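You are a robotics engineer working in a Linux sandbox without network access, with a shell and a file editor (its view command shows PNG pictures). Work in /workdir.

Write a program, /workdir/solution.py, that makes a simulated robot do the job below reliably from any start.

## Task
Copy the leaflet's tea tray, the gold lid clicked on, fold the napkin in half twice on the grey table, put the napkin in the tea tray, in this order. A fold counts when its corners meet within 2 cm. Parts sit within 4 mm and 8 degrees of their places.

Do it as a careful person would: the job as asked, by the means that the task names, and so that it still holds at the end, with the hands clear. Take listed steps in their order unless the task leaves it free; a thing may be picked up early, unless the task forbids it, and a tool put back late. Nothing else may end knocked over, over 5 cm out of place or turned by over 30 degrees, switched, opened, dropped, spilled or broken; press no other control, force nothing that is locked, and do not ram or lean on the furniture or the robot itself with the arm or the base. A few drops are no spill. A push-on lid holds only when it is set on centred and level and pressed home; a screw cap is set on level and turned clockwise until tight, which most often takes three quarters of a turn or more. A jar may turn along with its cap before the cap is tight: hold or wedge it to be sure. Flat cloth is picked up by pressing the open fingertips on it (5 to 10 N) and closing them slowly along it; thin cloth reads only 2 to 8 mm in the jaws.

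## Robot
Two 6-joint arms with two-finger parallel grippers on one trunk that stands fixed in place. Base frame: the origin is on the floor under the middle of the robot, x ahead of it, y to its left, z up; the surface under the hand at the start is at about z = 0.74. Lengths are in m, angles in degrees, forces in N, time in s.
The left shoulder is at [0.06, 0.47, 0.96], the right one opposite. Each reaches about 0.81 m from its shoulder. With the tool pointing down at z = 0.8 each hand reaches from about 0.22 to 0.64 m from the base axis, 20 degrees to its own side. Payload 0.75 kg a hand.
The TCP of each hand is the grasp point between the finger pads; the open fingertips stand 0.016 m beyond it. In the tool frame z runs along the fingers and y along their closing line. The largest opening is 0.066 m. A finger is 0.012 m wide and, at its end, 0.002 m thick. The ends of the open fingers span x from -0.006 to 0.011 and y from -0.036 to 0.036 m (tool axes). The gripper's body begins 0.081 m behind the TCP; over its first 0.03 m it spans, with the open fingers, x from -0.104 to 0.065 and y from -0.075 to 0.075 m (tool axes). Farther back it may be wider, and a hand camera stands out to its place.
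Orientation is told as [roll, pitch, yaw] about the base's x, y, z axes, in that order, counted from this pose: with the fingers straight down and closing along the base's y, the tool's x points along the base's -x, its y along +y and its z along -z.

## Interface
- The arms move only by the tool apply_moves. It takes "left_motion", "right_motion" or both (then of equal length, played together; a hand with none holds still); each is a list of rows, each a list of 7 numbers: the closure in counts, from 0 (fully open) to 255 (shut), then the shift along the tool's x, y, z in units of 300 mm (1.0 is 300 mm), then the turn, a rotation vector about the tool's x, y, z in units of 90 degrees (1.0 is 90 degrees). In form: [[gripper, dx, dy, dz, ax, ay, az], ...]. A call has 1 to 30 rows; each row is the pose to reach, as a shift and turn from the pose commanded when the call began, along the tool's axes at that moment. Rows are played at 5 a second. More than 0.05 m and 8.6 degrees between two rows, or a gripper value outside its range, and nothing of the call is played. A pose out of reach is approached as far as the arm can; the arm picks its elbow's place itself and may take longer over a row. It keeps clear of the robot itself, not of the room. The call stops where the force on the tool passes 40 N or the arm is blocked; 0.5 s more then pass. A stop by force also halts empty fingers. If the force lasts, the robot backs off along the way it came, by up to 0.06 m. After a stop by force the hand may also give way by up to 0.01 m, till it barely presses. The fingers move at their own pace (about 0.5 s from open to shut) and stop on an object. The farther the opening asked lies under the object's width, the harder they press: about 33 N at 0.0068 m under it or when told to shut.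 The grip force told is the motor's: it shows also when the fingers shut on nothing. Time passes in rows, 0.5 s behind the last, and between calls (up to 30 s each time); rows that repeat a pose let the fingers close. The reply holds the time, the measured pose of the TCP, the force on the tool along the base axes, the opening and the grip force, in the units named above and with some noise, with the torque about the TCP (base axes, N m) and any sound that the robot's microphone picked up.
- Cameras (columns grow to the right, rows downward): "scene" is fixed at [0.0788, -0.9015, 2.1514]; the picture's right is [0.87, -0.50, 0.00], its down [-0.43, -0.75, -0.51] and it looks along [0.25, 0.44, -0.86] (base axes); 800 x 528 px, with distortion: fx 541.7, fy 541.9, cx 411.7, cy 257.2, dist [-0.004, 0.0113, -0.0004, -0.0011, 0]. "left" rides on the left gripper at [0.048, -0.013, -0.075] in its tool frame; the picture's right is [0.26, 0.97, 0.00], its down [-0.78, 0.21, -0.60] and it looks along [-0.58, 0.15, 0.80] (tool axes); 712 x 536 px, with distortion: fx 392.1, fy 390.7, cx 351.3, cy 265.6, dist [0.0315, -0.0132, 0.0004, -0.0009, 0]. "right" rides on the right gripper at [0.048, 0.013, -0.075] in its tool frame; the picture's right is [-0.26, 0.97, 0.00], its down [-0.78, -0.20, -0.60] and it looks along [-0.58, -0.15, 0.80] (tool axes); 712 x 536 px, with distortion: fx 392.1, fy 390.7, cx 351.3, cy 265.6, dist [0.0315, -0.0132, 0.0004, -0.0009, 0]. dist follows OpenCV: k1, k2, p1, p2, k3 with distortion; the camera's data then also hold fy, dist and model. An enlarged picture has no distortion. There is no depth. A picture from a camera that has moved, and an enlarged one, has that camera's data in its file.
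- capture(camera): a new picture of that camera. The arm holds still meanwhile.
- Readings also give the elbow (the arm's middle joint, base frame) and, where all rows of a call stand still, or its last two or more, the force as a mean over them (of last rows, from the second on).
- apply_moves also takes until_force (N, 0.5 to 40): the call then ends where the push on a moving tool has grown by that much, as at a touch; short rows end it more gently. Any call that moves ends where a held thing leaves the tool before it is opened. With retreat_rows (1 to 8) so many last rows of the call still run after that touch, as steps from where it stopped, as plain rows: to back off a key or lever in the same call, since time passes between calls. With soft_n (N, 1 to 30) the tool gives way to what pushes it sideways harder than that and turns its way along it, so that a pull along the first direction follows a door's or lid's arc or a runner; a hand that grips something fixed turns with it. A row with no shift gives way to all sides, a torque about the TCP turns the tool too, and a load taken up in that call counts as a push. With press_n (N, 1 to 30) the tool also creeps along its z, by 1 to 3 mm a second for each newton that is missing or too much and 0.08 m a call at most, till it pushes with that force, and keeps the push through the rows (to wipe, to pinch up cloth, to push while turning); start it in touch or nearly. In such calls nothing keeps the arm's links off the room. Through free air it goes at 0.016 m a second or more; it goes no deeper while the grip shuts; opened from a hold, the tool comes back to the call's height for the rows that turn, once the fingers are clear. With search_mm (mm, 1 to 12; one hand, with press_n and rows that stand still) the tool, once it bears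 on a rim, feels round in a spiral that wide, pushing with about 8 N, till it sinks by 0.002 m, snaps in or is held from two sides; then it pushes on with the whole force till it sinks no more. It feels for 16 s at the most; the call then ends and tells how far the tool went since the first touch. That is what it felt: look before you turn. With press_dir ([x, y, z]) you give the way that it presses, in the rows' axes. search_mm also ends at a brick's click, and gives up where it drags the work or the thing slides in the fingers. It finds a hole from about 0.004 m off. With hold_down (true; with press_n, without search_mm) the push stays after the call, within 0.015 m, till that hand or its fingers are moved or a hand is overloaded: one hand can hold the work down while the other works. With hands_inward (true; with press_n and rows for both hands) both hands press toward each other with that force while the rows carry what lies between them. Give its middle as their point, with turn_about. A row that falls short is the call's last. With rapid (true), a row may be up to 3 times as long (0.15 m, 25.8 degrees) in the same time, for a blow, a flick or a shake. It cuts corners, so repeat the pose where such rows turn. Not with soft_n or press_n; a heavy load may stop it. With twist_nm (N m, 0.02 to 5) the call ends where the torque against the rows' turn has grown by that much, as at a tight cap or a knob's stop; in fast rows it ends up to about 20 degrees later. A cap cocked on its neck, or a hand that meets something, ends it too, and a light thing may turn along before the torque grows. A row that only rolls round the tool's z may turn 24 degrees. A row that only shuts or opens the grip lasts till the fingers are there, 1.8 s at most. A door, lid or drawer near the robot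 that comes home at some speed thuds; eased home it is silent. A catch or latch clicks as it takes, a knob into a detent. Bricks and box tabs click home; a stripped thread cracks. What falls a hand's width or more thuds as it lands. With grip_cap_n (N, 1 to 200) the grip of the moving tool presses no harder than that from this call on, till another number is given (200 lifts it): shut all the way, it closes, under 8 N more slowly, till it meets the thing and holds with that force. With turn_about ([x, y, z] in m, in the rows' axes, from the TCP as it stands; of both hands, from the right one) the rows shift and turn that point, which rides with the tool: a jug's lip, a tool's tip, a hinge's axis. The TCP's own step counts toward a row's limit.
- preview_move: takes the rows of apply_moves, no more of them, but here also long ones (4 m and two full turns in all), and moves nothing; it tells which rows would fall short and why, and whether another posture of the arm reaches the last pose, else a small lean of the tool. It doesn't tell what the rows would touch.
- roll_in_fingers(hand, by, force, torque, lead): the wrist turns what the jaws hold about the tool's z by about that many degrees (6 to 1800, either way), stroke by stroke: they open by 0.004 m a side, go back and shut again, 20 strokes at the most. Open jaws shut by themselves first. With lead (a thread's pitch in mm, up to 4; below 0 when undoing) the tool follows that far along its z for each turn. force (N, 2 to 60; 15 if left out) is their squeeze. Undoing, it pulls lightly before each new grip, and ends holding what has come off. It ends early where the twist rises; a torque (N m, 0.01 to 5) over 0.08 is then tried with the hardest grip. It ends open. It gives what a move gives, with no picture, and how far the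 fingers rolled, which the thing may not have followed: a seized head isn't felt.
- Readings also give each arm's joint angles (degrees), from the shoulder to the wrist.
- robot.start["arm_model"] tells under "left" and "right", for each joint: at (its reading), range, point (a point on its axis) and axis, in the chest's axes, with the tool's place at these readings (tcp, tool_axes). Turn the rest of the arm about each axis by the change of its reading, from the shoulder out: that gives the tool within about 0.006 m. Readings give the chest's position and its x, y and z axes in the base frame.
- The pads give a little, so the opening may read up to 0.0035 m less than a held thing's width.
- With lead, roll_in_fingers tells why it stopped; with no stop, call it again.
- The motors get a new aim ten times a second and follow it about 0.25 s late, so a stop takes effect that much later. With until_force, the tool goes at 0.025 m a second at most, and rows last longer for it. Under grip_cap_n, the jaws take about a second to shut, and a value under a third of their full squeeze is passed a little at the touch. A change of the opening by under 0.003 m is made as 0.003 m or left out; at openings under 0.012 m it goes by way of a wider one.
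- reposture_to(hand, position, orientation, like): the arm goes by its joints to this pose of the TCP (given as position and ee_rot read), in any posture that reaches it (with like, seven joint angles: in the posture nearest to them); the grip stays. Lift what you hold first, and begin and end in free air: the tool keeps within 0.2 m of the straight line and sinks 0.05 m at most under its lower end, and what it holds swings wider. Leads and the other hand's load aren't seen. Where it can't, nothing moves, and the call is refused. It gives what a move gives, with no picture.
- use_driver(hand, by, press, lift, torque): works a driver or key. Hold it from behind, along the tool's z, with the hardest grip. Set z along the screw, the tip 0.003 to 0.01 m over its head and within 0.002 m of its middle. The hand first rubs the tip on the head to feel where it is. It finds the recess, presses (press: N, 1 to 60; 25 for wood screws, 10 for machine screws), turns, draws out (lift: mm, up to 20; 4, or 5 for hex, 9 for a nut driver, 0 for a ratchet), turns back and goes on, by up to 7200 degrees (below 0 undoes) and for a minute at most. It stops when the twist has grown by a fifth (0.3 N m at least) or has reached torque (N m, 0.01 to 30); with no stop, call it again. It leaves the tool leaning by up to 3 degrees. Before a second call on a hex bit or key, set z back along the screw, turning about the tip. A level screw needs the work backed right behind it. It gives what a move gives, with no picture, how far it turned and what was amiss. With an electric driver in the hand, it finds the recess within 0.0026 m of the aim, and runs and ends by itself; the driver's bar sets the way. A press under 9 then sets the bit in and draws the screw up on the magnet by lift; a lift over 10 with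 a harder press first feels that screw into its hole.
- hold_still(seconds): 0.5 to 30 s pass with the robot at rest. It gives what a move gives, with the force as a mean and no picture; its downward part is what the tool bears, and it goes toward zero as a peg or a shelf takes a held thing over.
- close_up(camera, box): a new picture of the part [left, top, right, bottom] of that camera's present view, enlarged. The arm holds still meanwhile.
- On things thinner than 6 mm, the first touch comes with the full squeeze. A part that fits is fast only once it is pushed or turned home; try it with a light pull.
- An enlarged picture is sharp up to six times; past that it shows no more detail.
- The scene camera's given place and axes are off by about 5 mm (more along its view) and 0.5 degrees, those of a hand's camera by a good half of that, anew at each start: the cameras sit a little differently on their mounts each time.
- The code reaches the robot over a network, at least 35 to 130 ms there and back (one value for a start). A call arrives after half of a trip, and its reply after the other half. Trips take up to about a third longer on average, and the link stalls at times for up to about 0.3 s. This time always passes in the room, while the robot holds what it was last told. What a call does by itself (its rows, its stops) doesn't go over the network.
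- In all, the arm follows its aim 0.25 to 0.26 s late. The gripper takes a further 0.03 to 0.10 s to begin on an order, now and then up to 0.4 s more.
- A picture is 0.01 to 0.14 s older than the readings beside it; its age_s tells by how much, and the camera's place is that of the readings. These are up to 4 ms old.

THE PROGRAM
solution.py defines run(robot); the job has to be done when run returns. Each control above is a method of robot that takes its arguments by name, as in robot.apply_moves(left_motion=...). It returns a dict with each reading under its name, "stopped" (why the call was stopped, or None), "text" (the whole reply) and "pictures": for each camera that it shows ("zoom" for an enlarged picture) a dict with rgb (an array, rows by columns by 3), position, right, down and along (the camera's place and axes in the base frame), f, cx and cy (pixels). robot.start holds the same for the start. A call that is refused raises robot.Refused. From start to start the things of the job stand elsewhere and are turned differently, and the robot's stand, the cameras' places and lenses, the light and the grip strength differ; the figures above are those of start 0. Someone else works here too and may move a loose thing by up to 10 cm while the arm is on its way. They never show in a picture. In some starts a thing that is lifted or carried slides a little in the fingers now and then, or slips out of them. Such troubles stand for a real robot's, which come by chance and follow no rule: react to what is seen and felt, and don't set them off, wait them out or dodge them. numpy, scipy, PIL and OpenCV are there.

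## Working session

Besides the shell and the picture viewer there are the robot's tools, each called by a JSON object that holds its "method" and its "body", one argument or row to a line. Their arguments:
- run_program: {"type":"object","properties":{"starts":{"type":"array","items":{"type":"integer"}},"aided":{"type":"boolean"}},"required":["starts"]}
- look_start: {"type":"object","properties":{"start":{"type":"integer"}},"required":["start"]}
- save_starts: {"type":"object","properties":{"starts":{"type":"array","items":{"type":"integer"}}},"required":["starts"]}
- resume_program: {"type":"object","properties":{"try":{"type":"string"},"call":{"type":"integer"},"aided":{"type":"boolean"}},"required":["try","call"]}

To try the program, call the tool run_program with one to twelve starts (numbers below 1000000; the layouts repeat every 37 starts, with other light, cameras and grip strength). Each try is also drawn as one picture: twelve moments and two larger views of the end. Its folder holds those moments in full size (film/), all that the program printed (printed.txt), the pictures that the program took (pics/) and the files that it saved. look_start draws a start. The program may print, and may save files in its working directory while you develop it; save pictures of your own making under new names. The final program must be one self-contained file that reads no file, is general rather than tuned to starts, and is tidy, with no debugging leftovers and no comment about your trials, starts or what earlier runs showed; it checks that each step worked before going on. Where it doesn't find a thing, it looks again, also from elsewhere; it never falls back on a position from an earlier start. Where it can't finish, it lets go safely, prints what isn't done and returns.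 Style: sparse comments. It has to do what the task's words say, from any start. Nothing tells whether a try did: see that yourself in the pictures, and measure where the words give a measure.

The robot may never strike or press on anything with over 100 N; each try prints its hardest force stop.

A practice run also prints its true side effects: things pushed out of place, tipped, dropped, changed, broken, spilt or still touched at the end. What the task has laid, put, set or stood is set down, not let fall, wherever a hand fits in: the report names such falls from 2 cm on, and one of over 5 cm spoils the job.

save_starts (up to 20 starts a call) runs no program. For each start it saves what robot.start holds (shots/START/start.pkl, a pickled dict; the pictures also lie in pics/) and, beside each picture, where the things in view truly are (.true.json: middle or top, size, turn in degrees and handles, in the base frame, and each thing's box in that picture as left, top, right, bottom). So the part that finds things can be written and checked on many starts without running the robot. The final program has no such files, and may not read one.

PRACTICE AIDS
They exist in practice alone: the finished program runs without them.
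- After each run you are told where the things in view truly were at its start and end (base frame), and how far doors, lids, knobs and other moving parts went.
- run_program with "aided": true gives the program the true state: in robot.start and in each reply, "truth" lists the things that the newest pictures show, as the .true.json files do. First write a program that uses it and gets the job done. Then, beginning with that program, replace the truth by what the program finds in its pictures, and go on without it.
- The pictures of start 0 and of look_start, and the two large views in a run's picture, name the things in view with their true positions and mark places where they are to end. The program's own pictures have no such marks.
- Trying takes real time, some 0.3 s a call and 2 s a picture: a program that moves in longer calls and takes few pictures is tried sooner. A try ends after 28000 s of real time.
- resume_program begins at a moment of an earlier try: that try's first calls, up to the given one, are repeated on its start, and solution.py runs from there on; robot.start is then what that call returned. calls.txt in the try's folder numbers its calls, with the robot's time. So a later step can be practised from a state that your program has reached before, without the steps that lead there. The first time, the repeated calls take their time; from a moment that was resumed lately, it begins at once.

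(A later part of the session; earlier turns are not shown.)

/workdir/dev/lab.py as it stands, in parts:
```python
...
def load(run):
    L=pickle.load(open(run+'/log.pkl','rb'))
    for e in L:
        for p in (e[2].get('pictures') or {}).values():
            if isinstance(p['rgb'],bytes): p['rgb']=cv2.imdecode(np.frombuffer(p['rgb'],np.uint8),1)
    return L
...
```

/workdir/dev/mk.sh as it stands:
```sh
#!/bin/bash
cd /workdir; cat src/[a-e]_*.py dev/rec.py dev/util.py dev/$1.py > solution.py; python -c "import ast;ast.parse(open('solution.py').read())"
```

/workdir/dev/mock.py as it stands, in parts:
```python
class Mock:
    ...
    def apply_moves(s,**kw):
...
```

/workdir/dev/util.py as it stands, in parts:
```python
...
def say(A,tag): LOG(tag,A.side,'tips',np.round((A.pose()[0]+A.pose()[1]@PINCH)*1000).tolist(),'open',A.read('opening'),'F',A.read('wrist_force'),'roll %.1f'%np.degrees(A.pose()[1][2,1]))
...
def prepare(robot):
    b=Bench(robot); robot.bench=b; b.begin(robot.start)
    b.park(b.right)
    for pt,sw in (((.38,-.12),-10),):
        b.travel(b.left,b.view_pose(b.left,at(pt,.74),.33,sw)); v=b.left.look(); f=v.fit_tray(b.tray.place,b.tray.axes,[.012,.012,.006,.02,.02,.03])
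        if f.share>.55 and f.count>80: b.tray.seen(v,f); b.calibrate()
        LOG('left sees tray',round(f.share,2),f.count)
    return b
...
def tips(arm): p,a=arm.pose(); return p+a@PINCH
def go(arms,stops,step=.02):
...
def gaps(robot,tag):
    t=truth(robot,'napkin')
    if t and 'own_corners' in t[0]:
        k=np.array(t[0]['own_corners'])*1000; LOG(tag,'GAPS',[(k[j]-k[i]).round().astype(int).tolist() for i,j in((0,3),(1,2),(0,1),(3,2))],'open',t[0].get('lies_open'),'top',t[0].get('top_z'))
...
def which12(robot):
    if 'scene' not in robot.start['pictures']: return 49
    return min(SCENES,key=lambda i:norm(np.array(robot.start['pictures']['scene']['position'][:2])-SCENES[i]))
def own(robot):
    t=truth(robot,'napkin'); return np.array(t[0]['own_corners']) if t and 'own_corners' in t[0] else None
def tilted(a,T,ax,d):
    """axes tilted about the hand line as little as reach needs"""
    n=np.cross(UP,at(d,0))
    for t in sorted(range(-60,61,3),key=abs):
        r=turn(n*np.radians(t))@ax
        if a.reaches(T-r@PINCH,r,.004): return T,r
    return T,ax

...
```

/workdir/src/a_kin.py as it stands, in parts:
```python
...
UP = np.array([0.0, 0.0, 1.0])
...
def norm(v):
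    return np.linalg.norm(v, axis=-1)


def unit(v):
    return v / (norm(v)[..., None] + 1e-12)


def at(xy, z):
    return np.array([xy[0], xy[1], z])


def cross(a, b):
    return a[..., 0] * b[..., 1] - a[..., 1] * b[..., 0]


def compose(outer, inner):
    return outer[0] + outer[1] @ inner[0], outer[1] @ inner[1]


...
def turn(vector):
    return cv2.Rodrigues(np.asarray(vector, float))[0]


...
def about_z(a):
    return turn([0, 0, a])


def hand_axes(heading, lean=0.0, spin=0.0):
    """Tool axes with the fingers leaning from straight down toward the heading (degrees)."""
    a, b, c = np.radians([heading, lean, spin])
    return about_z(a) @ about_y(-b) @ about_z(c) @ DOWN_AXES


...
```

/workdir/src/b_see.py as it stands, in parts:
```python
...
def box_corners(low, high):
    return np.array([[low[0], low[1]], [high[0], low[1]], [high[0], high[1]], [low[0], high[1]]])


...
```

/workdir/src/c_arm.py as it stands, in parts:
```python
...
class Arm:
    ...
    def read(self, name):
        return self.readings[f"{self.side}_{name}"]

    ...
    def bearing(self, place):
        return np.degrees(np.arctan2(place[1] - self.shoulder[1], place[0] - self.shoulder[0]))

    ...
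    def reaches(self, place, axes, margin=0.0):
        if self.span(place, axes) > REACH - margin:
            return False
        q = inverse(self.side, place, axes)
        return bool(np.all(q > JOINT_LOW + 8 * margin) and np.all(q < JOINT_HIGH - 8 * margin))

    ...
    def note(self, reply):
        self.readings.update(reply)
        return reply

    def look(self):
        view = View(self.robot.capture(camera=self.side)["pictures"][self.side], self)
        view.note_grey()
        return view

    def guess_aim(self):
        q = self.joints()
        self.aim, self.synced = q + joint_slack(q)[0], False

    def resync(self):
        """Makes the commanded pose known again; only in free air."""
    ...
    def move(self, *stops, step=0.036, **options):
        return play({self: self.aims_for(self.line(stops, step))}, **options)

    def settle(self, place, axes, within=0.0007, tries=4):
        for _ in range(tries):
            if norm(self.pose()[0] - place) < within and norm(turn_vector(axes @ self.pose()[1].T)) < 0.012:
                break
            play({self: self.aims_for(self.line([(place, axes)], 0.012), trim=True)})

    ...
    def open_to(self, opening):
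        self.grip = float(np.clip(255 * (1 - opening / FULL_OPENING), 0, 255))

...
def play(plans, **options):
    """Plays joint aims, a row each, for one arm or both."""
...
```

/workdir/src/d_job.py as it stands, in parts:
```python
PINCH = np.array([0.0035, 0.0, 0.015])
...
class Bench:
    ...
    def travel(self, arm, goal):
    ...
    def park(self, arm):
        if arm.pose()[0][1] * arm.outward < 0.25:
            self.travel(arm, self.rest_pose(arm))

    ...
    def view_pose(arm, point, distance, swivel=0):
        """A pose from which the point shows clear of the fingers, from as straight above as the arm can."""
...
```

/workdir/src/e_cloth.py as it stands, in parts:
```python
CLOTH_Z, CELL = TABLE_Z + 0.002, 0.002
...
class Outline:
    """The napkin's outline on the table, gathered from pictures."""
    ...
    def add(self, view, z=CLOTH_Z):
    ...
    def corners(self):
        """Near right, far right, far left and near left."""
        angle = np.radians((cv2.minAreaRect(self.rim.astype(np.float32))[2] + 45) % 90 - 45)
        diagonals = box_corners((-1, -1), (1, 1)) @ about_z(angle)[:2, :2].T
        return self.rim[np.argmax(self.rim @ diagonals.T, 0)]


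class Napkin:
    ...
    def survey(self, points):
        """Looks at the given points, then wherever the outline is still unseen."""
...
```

```bash
cd /workdir && for s in 12 23 25 6; do echo == $s; cut -c1-170 runs/014_start$s/log.txt | grep -vE 'over|out of reach' | head -42 | tail -38; done 2>/dev/null | head -120; python - <<'E'
import pickle
for s in (12,23,25,6):
    L=pickle.load(open(f'/workdir/runs/014_start{s}/log.pkl','rb')); print(s,[d['n'] for n,k,d,l in L if n=='close_up'])
E
```

```text
== 12
[28 48]   corner [2. 0.]
[30 52]   corner [0. 0.]
[30 52]   corner None
[32 63]    call 32 STOPPED stopped in row 21 (left hand): the held thing left the tool; the commanded pose is now the measured one
[32 63] pinched right tips [461.0, -49.0, 744.0] open 0.0049 F [-2.0, -1.4, 4.3] roll -0.7
[32 63] pinched left tips [451.0, 244.0, 743.0] open 0.0055 F [-0.6, 0.7, 1.7] roll 0.2
[34 65] lifted right tips [455.0, -54.0, 763.0] open 0.0023 F [0.8, 0.9, -0.7] roll 0.3
[35 66] lifted left tips [450.0, 244.0, 766.0] open 0.0017 F [0.6, -0.5, -0.9] roll -0.0
[36 68] half right tips [457.0, -52.0, 809.0] open 0.0023 F [0.7, 0.7, -3.4] roll -0.1
[37 68] half left tips [451.0, 245.0, 809.0] open 0.0017 F [0.6, 0.4, -2.7] roll -0.2
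[39 68] half GAPS [[233, -37, 0], [252, -38, 0], [-38, -342, 0], [-19, -343, 0]] open 0.74 top 0.823
[40 71] hang right tips [457.0, -52.0, 898.0] open 0.0023 F [0.6, -0.6, -2.6] roll 0.0
[41 71] hang left tips [451.0, 246.0, 899.0] open 0.0017 F [-0.2, 0.2, -3.1] roll 0.1
[43 71] hang GAPS [[-7, -39, -27], [61, -48, 17], [-64, -333, -30], [4, -342, 14]] open 0.16 top 0.914
[45 78] laying right tips [385.0, -91.0, 809.0] open 0.0023 F [4.9, 3.8, -1.9] roll -0.0
[46 78] laying left tips [384.0, 206.0, 809.0] open 0.0017 F [3.8, -2.1, -2.2] roll 0.1
[48 78] laying GAPS [[29, -38, 0], [43, -47, 0], [-33, -330, 0], [-19, -339, 0]] open 0.42 top 0.823
[49 81] laid right tips [315.0, -91.0, 752.0] open 0.0029 F [0.8, 0.8, 3.3] roll 0.1
[50 81] laid left tips [315.0, 207.0, 751.0] open 0.0017 F [0.8, -0.1, 2.2] roll -0.2
[52 81] laid GAPS [[21, -36, 0], [30, -63, 0], [-35, -313, 0], [-26, -340, 0]] open 0.52 top 0.765
[57 90] free right tips [365.0, -91.0, 881.0] open 0.0548 F [-0.7, 0.3, -2.1] roll -0.2
[58 90] free left tips [365.0, 207.0, 881.0] open 0.0548 F [0.0, -0.8, -3.2] roll 0.1
[60 90] free GAPS [[21, -36, 0], [30, -62, 0], [-34, -313, 0], [-25, -339, 0]] open 0.53 top 0.765
[60 90] fold 1 [[452, 243, 741], [418, -70, 741], [448, -132, 741], [473, 207, 741]] 0.53 0.765 {}
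[68 104] corners [[308.0, -114.0], [452.0, -124.0], [448.0, 244.0], [306.0, 214.0]]
[70 107] width 0.14308089037463986
[76 129] pinched right tips [342.0, 62.0, 745.0] open 0.0029 F [-1.5, -2.6, 9.8] roll 1.8
[76 129] pinched left tips [429.0, 53.0, 743.0] open 0.0041 F [0.0, 0.9, 9.3] roll -0.7
[78 132] lifted right tips [330.0, 44.0, 749.0] open 0.0017 F [0.2, -2.2, -0.1] roll -1.5
[79 133] lifted left tips [419.0, 59.0, 750.0] open 0.0026 F [0.6, -0.7, -1.4] roll 1.3
[80 136] half right tips [334.0, 53.0, 810.0] open 0.0017 F [1.5, -0.7, -3.3] roll -0.0
[81 136] half left tips [425.0, 53.0, 808.0] open 0.0026 F [-1.0, -0.1, -4.0] roll 0.2
[83 136] half GAPS [[19, -65, 0], [35, -45, 0], [-33, -219, 0], [-17, -199, 0]] open 0.37 top 0.83
[84 139] hang right tips [333.0, 53.0, 899.0] open 0.0017 F [2.1, 0.9, -2.3] roll 0.1
[85 139] hang left tips [425.0, 53.0, 898.0] open 0.0026 F [-1.0, -0.2, -2.2] roll -0.0
[87 139] hang GAPS [[23, -35, 33], [16, -54, -15], [2, -31, 27], [-5, -50, -21]] open 0.14 top 0.919
[92 154] laying right tips [391.0, -14.0, 813.0] open 0.0017 F [4.5, 8.1, -0.2] roll -0.2
[93 154] laying left tips [388.0, 74.0, 809.0] open 0.0026 F [3.4, -6.7, -3.0] roll -0.2
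== 23
[28 51]   corner [ 0. -2.]
[30 54]   corner [-2.  6.]
[30 54]   corner None
[32 70] pinched right tips [469.0, -153.0, 744.0] open 0.0019 F [-0.4, 1.9, 9.1] roll -0.6
[32 70] pinched left tips [440.0, 143.0, 744.0] open 0.0021 F [-1.0, 0.1, 9.2] roll 0.6
[34 73] lifted right tips [460.0, -152.0, 757.0] open 0.0019 F [0.4, 1.6, 0.7] roll 1.2
[35 74] lifted left tips [425.0, 147.0, 753.0] open 0.0021 F [0.0, -0.3, -0.9] roll -1.3
[36 76] half right tips [467.0, -154.0, 814.0] open 0.0019 F [-0.9, 1.3, -3.0] roll -0.1
[37 76] half left tips [434.0, 145.0, 813.0] open 0.0021 F [-0.2, -1.1, -3.0] roll -0.1
[39 76] half GAPS [[233, 13, 0], [238, 13, 0], [27, -343, 0], [32, -343, 0]] open 0.72 top 0.827
[40 79] hang right tips [467.0, -155.0, 907.0] open 0.0019 F [-0.1, 1.4, -1.9] roll 0.0
[41 79] hang left tips [436.0, 145.0, 906.0] open 0.0021 F [1.0, -0.9, -1.6] roll 0.1
[43 79] hang GAPS [[3, -11, -2], [7, -9, 1], [22, -342, -5], [26, -340, -2]] open 0.09 top 0.92
[45 87] laying right tips [388.0, -120.0, 814.0] open 0.0019 F [3.8, 4.1, -1.8] roll -0.1
[46 87] laying left tips [388.0, 181.0, 813.0] open 0.0021 F [3.9, -2.4, -1.7] roll 0.1
[48 87] laying GAPS [[18, -10, 0], [1, -12, 0], [11, -341, 0], [-6, -343, 0]] open 0.41 top 0.826
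[49 90] laid right tips [314.0, -120.0, 752.0] open 0.0019 F [0.9, 1.0, 1.7] roll 0.0
[50 90] laid left tips [315.0, 180.0, 752.0] open 0.0021 F [0.9, -0.7, 3.2] roll 0.1
[52 90] laid GAPS [[10, -12, 0], [0, -12, 0], [3, -344, 0], [-7, -344, 0]] open 0.51 top 0.765
[57 99] free right tips [366.0, -120.0, 882.0] open 0.0549 F [-1.8, 0.2, -0.7] roll -0.2
[58 99] free left tips [365.0, 181.0, 881.0] open 0.0551 F [-0.5, -0.6, -1.8] roll 0.3
[60 99] free GAPS [[10, -12, 0], [1, -11, 0], [2, -344, 0], [-7, -343, 0]] open 0.53 top 0.756
[60 99] fold 1 [[461, 205, 741], [463, -139, 741], [464, -150, 741], [471, 193, 741]] 0.53 0.756 {}
[71 120] corners [[296.0, -148.0], [462.0, -150.0], [466.0, 196.0], [302.0, 196.0]]
[73 123] width 0.1649971656684671
[77 139]    call 77 STOPPED stopped in row 20 (left hand): the held thing left the tool; the commanded pose is now the measured one
[77 139] pinched right tips [330.0, 33.0, 745.0] open 0.0059 F [-1.6, -1.1, 2.9] roll 1.8
[77 139] pinched left tips [444.0, 21.0, 745.0] open 0.0082 F [0.5, -1.5, 2.6] roll -0.5
[79 142] lifted right tips [320.0, 21.0, 764.0] open 0.0027 F [0.8, 0.8, -0.9] roll -0.6
[80 142] lifted left tips [441.0, 21.0, 766.0] open 0.0019 F [-1.1, -0.2, -1.0] roll -0.4
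[81 144] half right tips [321.0, 24.0, 813.0] open 0.0027 F [0.3, -0.3, -2.8] roll -0.2
[82 144] half left tips [441.0, 21.0, 814.0] open 0.0019 F [-0.9, -0.8, -1.9] roll -0.0
[84 144] half GAPS [[30, -60, 0], [12, -1, 0], [2, -267, 0], [-16, -208, 0]] open 0.4 top 0.834
[85 148] hang right tips [320.0, 25.0, 907.0] open 0.0027 F [0.6, 0.3, -2.3] roll -0.1
[86 148] hang left tips [442.0, 22.0, 906.0] open 0.0019 F [-7.0, 8.0, -1.3] roll 0.1
[88 148] hang GAPS [[64, -19, 28], [60, 15, 14], [4, -86, 0], [0, -52, -14]] open 0.11 top 0.925
[93 164] laying right tips [399.0, -30.0, 813.0] open 0.0027 F [5.0, 4.0, -1.6] roll -0.0
[94 164] laying left tips [398.0, 90.0, 813.0] open 0.0021 F [4.0, -3.5, -1.2] roll -0.1
== 25
[28 54]   corner [ 4. -2.]
[30 57]   corner [-2.  2.]
[30 57]   corner None
[34 86] pinched right tips [479.0, -108.0, 744.0] open 0.0022 F [-1.5, -0.3, 8.1] roll -0.6
[34 86] pinched left tips [497.0, 184.0, 743.0] open 0.0017 F [-0.5, 0.6, 7.6] roll 1.2
[36 88] lifted right tips [462.0, -108.0, 751.0] open 0.0022 F [-1.9, 0.0, -0.4] roll 1.8
[37 89] lifted left tips [485.0, 186.0, 755.0] open 0.0017 F [-2.8, 0.5, 0.0] roll -1.6
[38 91] half right tips [473.0, -108.0, 810.0] open 0.0022 F [0.8, 0.8, -2.4] roll 0.2
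[39 91] half left tips [493.0, 185.0, 811.0] open 0.0017 F [0.5, -1.4, -2.2] roll 0.0
[41 91] half GAPS [[240, -45, 0], [202, -39, 0], [-27, -343, 0], [-65, -337, 0]] open 0.69 top 0.828
[42 94] hang right tips [474.0, -108.0, 899.0] open 0.0022 F [0.7, 2.3, -2.0] roll -0.2
[43 94] hang left tips [492.0, 185.0, 900.0] open 0.0017 F [-0.2, -1.5, -3.4] roll -0.0
[45 94] hang GAPS [[24, -33, -26], [20, -27, 20], [-56, -339, -3], [-60, -333, 43]] open 0.16 top 0.918
[47 100] laying right tips [384.0, -117.0, 810.0] open 0.0022 F [3.6, 3.4, -1.4] roll -0.0
[48 100] laying left tips [384.0, 177.0, 810.0] open 0.0017 F [3.1, -2.8, -1.8] roll 0.4
[50 100] laying GAPS [[41, -30, 0], [-17, -23, 0], [-20, -342, 0], [-78, -335, 0]] open 0.38 top 0.828
[51 104] laid right tips [315.0, -118.0, 752.0] open 0.0022 F [0.7, 2.3, 0.9] roll 0.0
[52 104] laid left tips [314.0, 178.0, 752.0] open 0.0017 F [0.4, -1.3, 1.6] roll 0.1
[54 104] laid GAPS [[38, -30, 0], [-15, -25, 0], [5, -344, 0], [-48, -339, 0]] open 0.51 top 0.77
[59 117] free right tips [365.0, -119.0, 880.0] open 0.0552 F [-1.8, -0.4, -2.8] roll -0.0
[60 117] free left tips [365.0, 180.0, 880.0] open 0.0547 F [-0.4, -0.1, -2.6] roll -0.1
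[62 117] free GAPS [[37, -28, 0], [-15, -24, 0], [6, -344, 0], [-46, -340, 0]] open 0.54 top 0.764
[62 117] fold 1 [[441, 211, 741], [447, -133, 741], [432, -157, 741], [478, 183, 741]] 0.54 0.764 {}
[68 129] corners [[302.0, -136.0], [432.0, -160.0], [480.0, 178.0], [300.0, 192.0]]
[70 132] width 0.15594079425998997
[73 144]    call 73 STOPPED stopped in row 19 (right hand): the held thing left the tool; the commanded pose is now the measured one
[73 144] pinched right tips [383.0, 27.0, 745.0] open 0.0154 F [-2.1, -3.7, 1.5] roll 1.7
[75 147] lifted right tips [377.0, 18.0, 764.0] open 0.0024 F [1.4, 2.1, -0.6] roll 0.1
[76 149] half right tips [377.0, 20.0, 810.0] open 0.0024 F [0.5, 0.8, -3.0] roll 0.2
[78 149] half GAPS [[34, -26, 0], [-15, -19, 0], [11, -254, 0], [-38, -247, 0]] open 0.37 top 0.828
[79 152] hang right tips [377.0, 18.0, 899.0] open 0.0024 F [0.0, -0.8, -1.6] roll -0.1
[81 152] hang GAPS [[19, -14, 7], [-21, -15, 0], [6, -44, 0], [-34, -45, -7]] open 0.12 top 0.917
[83 159] laying right tips [377.0, -2.0, 809.0] open 0.0024 F [2.2, 3.7, -2.6] roll 6.7
[85 159] laying GAPS [[13, 30, 0], [-31, -1, 0], [-17, -30, 0], [-61, -61, 0]] open 0.22 top 0.826
[86 162] laid right tips [378.0, -69.0, 754.0] open 0.0024 F [0.4, 0.9, 1.2] roll 0.3
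[88 162] laid GAPS [[17, -6, -5], [-24, 19, 1], [-30, -40, -10], [-71, -15, -4]] open 0.25 top 0.774
[95 177] end GAPS [[21, -9, -6], [-29, 23, 0], [-26, -52, -7], [-76, -20, -1]] open 0.26 top 0.767
[95 177] end [[429, 108, 748], [403, 56, 741], [374, 79, 741], [450, 99, 742]] 0.26 0.767 {}
== 6
[27 45]   corner [ 6. -4.]
[29 48]   corner [2. 2.]
12 [39, 43, 48, 52, 60, 70, 83, 87, 95, 99, 107]
23 [39, 43, 48, 52, 60, 73, 84, 88, 96, 100, 108]
25 [41, 45, 50, 54, 62, 70, 78, 81, 85, 88, 95]
6 [39, 43, 48, 52, 60, 68, 78, 81, 85, 88, 95]
```

```bash
cd /workdir && cat > dev/t_m.py <<'E'
HANG=.157
def mpinch(robot,P,AX,op,force,z=CLOTH_Z,shift=None):
    arms=list(P)
    for a in arms: a.open_to(op)
    go(arms,[{a:(at(P[a],z+.03),AX[a]) for a in arms},{a:(at(P[a],z+.010),AX[a]) for a in arms}],.015)
    for a in arms: a.settle(at(P[a],z+.008)-AX[a]@PINCH,AX[a],.0015,2)
    pd=unit(sum(AX[a].T@-UP for a in arms)).round(3).tolist(); t0=0; still=7; sh=np.zeros(3) if shift is None else shift
    r=arms[0].note(robot.apply_moves(**{a.side+'_motion':[[a.grip]+[0]*6]*7 for a in arms},press_n=force,press_dir=pd))
    for a in arms:
        k=own(robot); LOG('  pressed',a.side,'off',((tips(a)-at(P[a],z))*1000).round(1),'roll %.1f'%np.degrees(a.pose()[1][2,1]),'op',a.read('opening'),a.read('wrist_force'))
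    for _ in range(4):
        ts=np.r_[[t0]*2,np.linspace(t0,1,max(int(14*(1-t0)),2)),1,1]
        R={a.side+'_motion':[[float(255*(1-op*(1-t)/.066)),*(AX[a].T@sh*(t-t0)/.3).tolist(),0,0,0] for t in ts] for a in arms}
        r=arms[0].note(robot.apply_moves(**R,press_n=force,press_dir=pd))
        if 'out of reach' in r['text']: LOG('   SHORT',[l for l in r['text'].split('\n') if 'out of reach' in l])
        if not r['stopped']: break
        t0=ts[min(int(r['stopped'].split('row ')[1].split()[0]),len(ts))-1]
    for a in arms: a.open_to(0); a.guess_aim()
    T={a:tips(a)[:2] for a in arms}
    for a in arms: LOG('PINCH',a.side,'off',((tips(a)-at(P[a],z))*1000).round(1),'open',a.read('opening'))
    go(arms,[{a:(at(T[a],z+.02),AX[a]) for a in arms}],.008)
    for a in arms: a.resync()
    return T
def lay(robot,arms,end,AX,back,slack,tilt,tag,floor=.74,H=HANG):
    """end: tips at the end; back: unit vector from there toward the free edges"""
    n=np.cross(at(back,0),UP); L=H+slack
    def pose(s,z,t=0): return {a:tilted(a,at(end[a]+(L-s)*back,floor+z),turn(n*np.radians(t))@AX[a],back) for a in arms}
    go(arms,[pose(0,H+.03)],.015); go(arms,[pose(0,H+.014)],.01); arms[0].look(); gaps(robot,tag+' hang'); nap(robot,'  ')
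    go(arms,[pose(.03,H-.006),pose(.07,H-.03),pose(.13,H-.085,tilt/2)],.012); arms[0].look(); gaps(robot,tag+' laying')
    go(arms,[pose(L,.014,tilt)],.012)
    for a in arms: a.look(); say(a,'  laid')
    gaps(robot,tag+' laid')
    for w in (.012,.022):
        for a in arms: a.open_to(w)
        play({a:[a.aim] for a in arms})
    go(arms,[pose(L+.006,.03,tilt),pose(L+.01,.06)],.01)
    for a in arms: a.open_to(.066); a.resync()
def outline_from(b,arm,point,heading,z):
    for lean in (-8,-4,0,4,8,12,16,20,25,30):
        ax=hand_axes(heading,lean); p=at(point,z)-ax@PINCH-at(ax[:,2],0)*(z-.74)*.6
        if arm.reaches(p,ax,.004): break
    arm.open_to(.066); b.travel(arm,(p,ax)); arm.resync(); o=Outline(b); o.add(arm.look()); return o
def refine(o,cs,mid):
    out=[]
    for c in cs:
        near=o.rim[norm(o.rim-c)<.04]; f=near[np.argmax(near@(c-mid))] if len(near) else None
        if f is not None and len(o.unseen) and np.any(norm(o.unseen-f)<.008): f=None
        LOG('  corner',None if f is None else ((f-c)*1000).round()); out.append(c if f is None else f)
    return np.array(out)
# opening, force, inset, slack, tilt, transfer
VARIANT={49:(.054,7,.025,.04,0,'along'),86:(.054,7,.025,.04,25,'inside'),123:(.052,7,.012,.04,25,'edge'),160:(.056,7,.025,.06,25,'along'),
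 197:(.054,10,.025,.04,0,'inside'),234:(.054,5,.025,.06,0,'edge'),271:(.054,10,.012,.03,25,'along'),12:(.054,7,.025,.04,35,'inside')}
def main(robot):
    b=prepare(robot); N=Napkin(b); R,L=b.right,b.left
    op,force,inset,slack,tilt,mode=VARIANT[which12(robot)]; X=np.array([1.,0]); Y=np.array([0,1.])
    c=N.survey([(.45,.1),(.45,-.1)]).corners(); LOG('corners',(c*1000).round().tolist()); nap(robot,'truth')
    u=unit(c[1]+c[2]-c[0]-c[3]); v=np.array([-u[1],u[0]]); hd=np.degrees(np.arctan2(u[1],u[0]))
    arms=[R,L]; S={R:1,L:-1}; C={R:c[:2],L:c[2:]}; P={}
    AX={a:hand_axes(hd+S[a]*90,14) for a in arms}
    b.park(L); b.park(R)
    for a in arms: P[a]=refine(outline_from(b,a,C[a].mean(0),hd+S[a]*90,.93),C[a],c.mean(0)).mean(0)+S[a]*inset*v
    T=mpinch(robot,P,AX,op,force); half=norm(T[L]-T[R])/2; y0=.046; xe=.32
    go(arms,[{a:(at(T[a],.83),AX[a]) for a in arms}],.012)
    for a in arms: a.look(); say(a,'  half')
    gaps(robot,'1 half')
    go(arms,[{a:tilted(a,at(T[a],.74+HANG+.03),AX[a],X) for a in arms}],.012)
    lay(robot,arms,{a:np.array([xe,y0-S[a]*half]) for a in arms},{a:hand_axes(S[a]*90,14) for a in arms},X,slack,tilt,'1')
    b.park(R); b.park(L); mid=np.array([xe+.07,y0]); zoom_at(robot,at(mid,.75),.16); gaps(robot,'FOLD 1'); nap(robot,'  ')
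    P={}
    for a in (R,L):
        o=outline_from(b,a,mid-.02*X,0,.93); c=o.corners(); LOG('corners',(c*1000).round().tolist(),'unseen',len(o.unseen))
        v=unit(c[2]+c[3]-c[0]-c[1]); u=np.array([v[1],-v[0]]); hd=np.degrees(np.arctan2(u[1],u[0]))
        P[a]=(c[0]+c[3])/2+u*(inset-.002) if a is R else (c[1]+c[2])/2-u*inset
        if norm(P[a]-mid)>.12: return
        if a is R: b.park(R)
    lean={R:35,L:8}; AX={a:hand_axes(hd,lean[a]) for a in arms}
    for a in (L,R): b.travel(a,(at(P[a],.80)-AX[a]@PINCH,AX[a])); a.resync()
    T=mpinch(robot,P,AX,op,force,CLOTH_Z+.003); half=norm(T[L]-T[R])/2; mid=(T[L]+T[R])/2
    go(arms,[{a:(at(T[a],.83),AX[a]) for a in arms}],.012)
    for a in arms: a.look(); say(a,'  half')
    zoom_at(robot,at(mid,.78),.14); gaps(robot,'2 half')
    go(arms,[{a:(at(T[a],.74+HANG+.03),AX[a]) for a in arms}],.012); zoom_at(robot,at(mid,.82),.14)
    for t in (30,60,90):
        go(arms,[{a:(at(mid+(np.array([.43,0])-mid)*t/90,.74+HANG+.03)+about_z(np.radians(t))@[-S[a]*half,0,0],hand_axes(t,lean[a]-(a is L)*t/4)) for a in arms}],.012)
    lay(robot,arms,{a:np.array([xe,-S[a]*half]) for a in arms},{R:hand_axes(90,33),L:hand_axes(90,-16)},X,slack,tilt,'2')
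    for a in arms: a.move((a.pose()[0]+[0.02,a.outward*.08,.05],a.pose()[1]))
    b.park(R); b.park(L); mid=np.array([xe+.07,0]); zoom_at(robot,at(mid,.75),.11); gaps(robot,'FOLD 2'); nap(robot,'  ')
    o=outline_from(b,R,mid,60,.88); c=o.corners(); LOG('corners',(c*1000).round().tolist(),'unseen',len(o.unseen))
    v=unit(c[3]-c[0]); u=np.array([v[1],-v[0]]); hd=np.degrees(np.arctan2(u[1],u[0])); E=(c[0]+c[3])/2
    head,P,op3={'along':(hd,E+.012*u,.056),'inside':(hd+90,E+.036*u,.056),'edge':(hd+90,E+.018*u,.056)}[mode]
    ax=hand_axes(head,15); b.travel(R,(at(P,.80)-ax@PINCH,ax)); R.resync()
    T=mpinch(robot,{R:P},{R:ax},op3,10,CLOTH_Z+.01)
    go([R],[{R:(at(T[R]+.02*u,.82),ax)}],.012); R.look(); say(R,'  half'); zoom_at(robot,at(mid,.78),.11); gaps(robot,'3 half')
    go([R],[{R:(at(T[R]+.06*u,.94),ax)}],.012); zoom_at(robot,at(mid,.84),.14)
    basin=b.tray.place[:2]-.043*X; back=Y if mode=='along' else -Y
    H=.165 if mode=='along' else .14
    lay(robot,[R],{R:basin-back*.085},{R:hand_axes(90 if mode=='along' else 0,10)},back,.03,15*(mode!='along'),'3',.746,H)
    R.move((R.pose()[0]+[0,0,.1],R.pose()[1])); R.look(); zoom_at(robot,at(basin,.75),.12); gaps(robot,'END'); nap(robot,'  ')
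E
cat > dev/m2.py <<'E'
# mock with a pinch that always holds, and a napkin that shrinks after each lay
exec(open('/workdir/dev/lab.py').read()); exec(open('/workdir/dev/mock.py').read()); exec(open('/workdir/dev/util.py').read()); exec(open('/workdir/dev/%s.py'%sys.argv[2]).read())
m=Mock(int(sys.argv[1])); t0=time.time()
def LOG(*a): print('[%d %.0f]'%(m.n,m.t),*a)
def zoom_at(*a): pass
def nap(*a): pass
_grip=m.grip
def grip(h,g): _grip(h,g); m.op[h]=max(m.op[h],.002)
m.grip=grip
_z=lay
def lay(robot,arms,end,AX,back,slack,tilt,tag,*k):
    w=.1715 if '1' in tag else .086; O=np.mean(list(end.values()),0)-.015*back
    m.nap=np.c_[box_corners(O+[0,-w],O+[.1715,w]),[.741]*4]; return _z(robot,arms,end,AX,back,slack,tilt,tag,*k)
main(m)
E
python dev/m2.py 86 t_m 2>&1 | cut -c1-150 | tail -60
```

```text
[13 21] left sees tray 0.85 458
[23 35] corners [[282.0, -76.0], [618.0, -82.0], [620.0, 258.0], [280.0, 266.0]]
[26 41]   corner None
[26 41]   corner [0. 0.]
[28 45]   corner [-2.  2.]
[28 45]   corner None
[32 57]   pressed right off [ 0.  -0.1  7.8] roll -0.0 op 0.054 [0, 0, 0]
[32 57]   pressed left off [0.1 0.2 7.9] roll 0.0 op 0.054 [0, 0, 0]
[33 66] PINCH right off [ 0.  -0.1  7.8] open 0.002
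[33 66] PINCH left off [0.1 0.2 7.9] open 0.002
[36 75]   half right tips [450.0, -54.0, 830.0] open 0.002 F [0, 0, 0] roll 0.0
[37 75]   half left tips [449.0, 238.0, 830.0] open 0.002 F [0, 0, 0] roll 0.0
[45 101]   laid right tips [320.0, -100.0, 754.0] open 0.002 F [0, 0, 0] roll 0.0
[46 101]   laid left tips [320.0, 192.0, 754.0] open 0.002 F [0, 0, 0] roll 0.0
[53 119] corners [[312.0, -124.0], [472.0, -122.0], [470.0, 216.0], [406.0, 216.0]] unseen 174
[56 125] corners [[372.0, -122.0], [458.0, -122.0], [436.0, 216.0], [304.0, 216.0]] unseen 262
[62 140]   pressed right off [-0.  -0.2  7.8] roll -0.1 op 0.054 [0, 0, 0]
[62 140]   pressed left off [ 0.1 -0.2  8. ] roll -0.1 op 0.054 [0, 0, 0]
[63 149] PINCH right off [-0.  -0.2  7.8] open 0.002
[63 149] PINCH left off [ 0.1 -0.2  8. ] open 0.002
[66 158]   half right tips [382.0, 43.0, 830.0] open 0.002 F [0, 0, 0] roll 0.0
[67 158]   half left tips [422.0, 44.0, 830.0] open 0.002 F [0, 0, 0] roll -0.0
[78 199]   laid right tips [320.0, -20.0, 754.0] open 0.002 F [0, 0, 0] roll 0.0
[79 199]   laid left tips [320.0, 20.0, 754.0] open 0.002 F [0, 0, 0] roll -0.0
[88 222] corners [[426.0, -84.0], [472.0, -84.0], [472.0, 86.0], [302.0, 86.0]] unseen 87
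[92 229]   pressed right off [-0.2 -0.1  7.8] roll -0.0 op 0.056 [0, 0, 0]
[93 233] PINCH right off [-0.2 -0.1  7.8] open 0.002
[96 238]   half right tips [390.0, 20.0, 820.0] open 0.002 F [0, 0, 0] roll 0.0
[96 238]    out of reach right [419.  41. 944.] 0.602 [57. 55. 24. -5. 87. 20.]
[96 238]    out of reach right [420.  42. 951.] 0.606 [57. 61. 11. -5. 94. 19.]
[96 238]    out of reach right [421.  43. 954.] 0.608 [56. 61. 11. -5. 94. 19.]
[96 238]    out of reach right [422.  43. 955.] 0.609 [56. 61. 11. -5. 94. 19.]
[104 253]   laid right tips [396.0, -368.0, 760.0] open 0.002 F [0, 0, 0] roll -0.0
```

```bash
cd /workdir && python - <<'E'
s=open('dev/t_m.py').read()
a=s.index('def outline_from'); b=s.index('def refine')
s=s[:a]+'''def outline_from(b,arm,points,heading):
    pts=np.c_[points,[CLOTH_Z]*len(points)]; mid=pts.mean(0); view=arm.view; best=None
    room=cv2.distanceTransform(view.clear.astype(np.uint8),cv2.DIST_L2,3)
    for distance in (.16,.2,.25,.3,.36,.42):
        for sw in range(-120,121,15):
            pose=b.view_pose(arm,mid,distance,sw)
            if not pose: continue
            eye,axes=compose(pose,arm.camera); local=(pts-eye)@axes
            spots=np.clip(local[:,:2]/np.maximum(local[:,2:],.01)*view.f+view.centre,0,np.array(room.shape[::-1])-1).astype(int)
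            margin=(room[spots[:,1],spots[:,0]]*norm(local)/view.f).min()
            cost=max(.025-margin,0)*200+(norm(local)/unit(eye-pts)[:,2]).max()*5+abs(arm.bearing(mid)+sw-heading)/150
            if best is None or cost<best[0]: best=cost,pose,distance,sw,margin
    LOG('  view',arm.side,best[2:])
    arm.open_to(.066); b.travel(arm,best[1]); arm.resync(); o=Outline(b); o.add(arm.look()); return o
'''+s[b:]
s=s.replace("outline_from(b,a,C[a].mean(0),hd+S[a]*90,.93)","outline_from(b,a,C[a],hd+S[a]*90)")
s=s.replace("outline_from(b,a,mid-.02*X,0,.93)","outline_from(b,a,mid+box_corners((-.086,-.172),(.086,.172)),0)")
s=s.replace("outline_from(b,R,mid,60,.88)","outline_from(b,R,mid+box_corners((-.09,-.09),(.09,.09)),60)")
s=s.replace("at(T[R]+.06*u,.94)","at(T[R]+.03*u-.04*v,.94)")
open('dev/t_m.py','w').write(s)
E
python dev/m2.py 86 t_m 2>&1 | cut -c1-150 | grep -vE 'pressed|PINCH|half'; dev/mk.sh t_m
```

```text
[13 21] left sees tray 0.85 458
[23 35] corners [[282.0, -76.0], [618.0, -82.0], [620.0, 258.0], [280.0, 266.0]]
[24 38]   view right (0.25, 45, np.float64(0.044310568405930756))
[26 41]   corner [0. 0.]
[26 41]   corner [0. 0.]
[26 41]   view left (0.25, -60, np.float64(0.02860598957268084))
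[28 44]   corner [-2.  2.]
[28 44]   corner [2. 2.]
[45 100]   laid right tips [320.0, -101.0, 754.0] open 0.002 F [0, 0, 0] roll 0.0
[46 100]   laid left tips [320.0, 193.0, 754.0] open 0.002 F [0, 0, 0] roll 0.0
[51 115]   view right (0.2, -120, np.float64(0.0))
[53 119] corners [[340.0, -124.0], [472.0, -122.0], [472.0, 122.0], [304.0, 86.0]] unseen 205
[54 122]   view left (0.42, 30, np.float64(0.01432267871160047))
[56 125] corners [[304.0, -124.0], [472.0, -122.0], [472.0, 216.0], [304.0, 216.0]] unseen 69
[68 164]    out of reach left [456.  44. 942.] 0.601 [-48.  54.  26.   4.  98. -63.]
[68 164]    out of reach left [457.  44. 942.] 0.605 [-48.  58.  19.   3. 102. -66.]
[68 164]    out of reach left [459.  43. 942.] 0.608 [-48.  61.  11.   2. 106. -70.]
[68 164]    out of reach left [461.  42. 942.] 0.612 [-47.  61.  11.   1. 107. -73.]
[68 164]    out of reach left [462.  42. 942.] 0.614 [-47.  62.  11.   1. 107. -75.]
[68 164]    out of reach left [462.  42. 942.] 0.615 [-47.  62.  11.   1. 107. -76.]
[68 164]    out of reach left [462.  42. 942.] 0.615 [-47.  62.  11.   1. 107. -77.]
[78 200]   laid right tips [320.0, -60.0, 754.0] open 0.002 F [0, 0, 0] roll 0.0
[79 200]   laid left tips [320.0, 60.0, 754.0] open 0.002 F [0, 0, 0] roll 0.0
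[86 220]   view right (0.42, 45, np.float64(0.03048580802300391))
[88 224] corners [[302.0, -84.0], [472.0, -84.0], [472.0, 86.0], [302.0, 88.0]] unseen 0
[104 258]   laid right tips [396.0, -368.0, 760.0] open 0.002 F [0, 0, 0] roll -0.0
```

```bash
cd /workdir && python - <<'E'
s=open('dev/t_m.py').read()
s=s.replace("def outline_from(b,arm,points,heading):","def outline_from(b,arm,points,heading,o=None):").replace("o=Outline(b); o.add(arm.look()); return o","o=o or Outline(b); o.add(arm.look()); return o")
a=s.index("    P={}\n    for a in (R,L):"); b=s.index("    lean={R:35")
s=s[:a]+'''    o=outline_from(b,R,mid+box_corners((-.086,-.172),(.086,-.02)),30); b.park(R); outline_from(b,L,mid+box_corners((-.086,-.02),(.086,.172)),0,o)
    c=o.corners(); LOG('corners',(c*1000).round().tolist(),'unseen',len(o.unseen))
    v=unit(c[2]+c[3]-c[0]-c[1]); u=np.array([v[1],-v[0]]); hd=np.degrees(np.arctan2(u[1],u[0]))
    P={R:(c[0]+c[3])/2+u*(inset-.002),L:(c[1]+c[2])/2-u*inset}
    if norm(P[R]-mid)>.12 or norm(P[R]-P[L])<.095: return
'''+s[b:]
s=s.replace("""    go(arms,[{a:(at(T[a],.74+HANG+.03),AX[a]) for a in arms}],.012); zoom_at(robot,at(mid,.82),.14)
    for t in (30,60,90):
        go(arms,[{a:(at(mid+(np.array([.43,0])-mid)*t/90,.74+HANG+.03)+about_z(np.radians(t))@[-S[a]*half,0,0],hand_axes(t,lean[a]-(a is L)*t/4)) for a in arms}],.012)
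""","""    spin=lambda t:{a:(at(np.array([.385,.04])+np.array([.03,-.04])*t/90,.74+HANG+.025)+about_z(np.radians(t))@[-S[a]*half,0,0],hand_axes(t,40-t/12 if a is R else 15-t/3)) for a in arms}
    go(arms,[spin(0)],.012); zoom_at(robot,at(mid,.82),.14)
    go(arms,[spin(t) for t in (30,60,90)],.012)
""")
open('dev/t_m.py','w').write(s)
E
python dev/m2.py 86 t_m 2>&1 | cut -c1-150 | grep -vE 'pressed|PINCH|half' | tail -22; dev/mk.sh t_m
```

```text
[13 21] left sees tray 0.85 458
[23 35] corners [[282.0, -76.0], [618.0, -82.0], [620.0, 258.0], [280.0, 266.0]]
[24 38]   view right (0.25, 45, np.float64(0.044310568405930756))
[26 41]   corner [0. 0.]
[26 41]   corner [0. 0.]
[26 41]   view left (0.25, -60, np.float64(0.02860598957268084))
[28 44]   corner [-2.  2.]
[28 44]   corner [2. 2.]
[45 100]   laid right tips [320.0, -101.0, 754.0] open 0.002 F [0, 0, 0] roll 0.0
[46 100]   laid left tips [320.0, 193.0, 754.0] open 0.002 F [0, 0, 0] roll 0.0
[51 115]   view right (0.42, -30, np.float64(0.03378890801215777))
[54 121]   view left (0.42, 30, np.float64(0.03367998609289791))
[56 124] corners [[302.0, -124.0], [472.0, -124.0], [472.0, 216.0], [304.0, 216.0]] unseen 0
[76 195]   laid right tips [320.0, -61.0, 754.0] open 0.002 F [0, 0, 0] roll 0.0
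[77 195]   laid left tips [320.0, 61.0, 754.0] open 0.002 F [0, 0, 0] roll 0.0
[84 215]   view right (0.42, 45, np.float64(0.03048580802300391))
[86 218] corners [[302.0, -84.0], [472.0, -84.0], [472.0, 86.0], [302.0, 88.0]] unseen 0
[102 253]   laid right tips [396.0, -368.0, 760.0] open 0.002 F [0, 0, 0] roll -0.0
```

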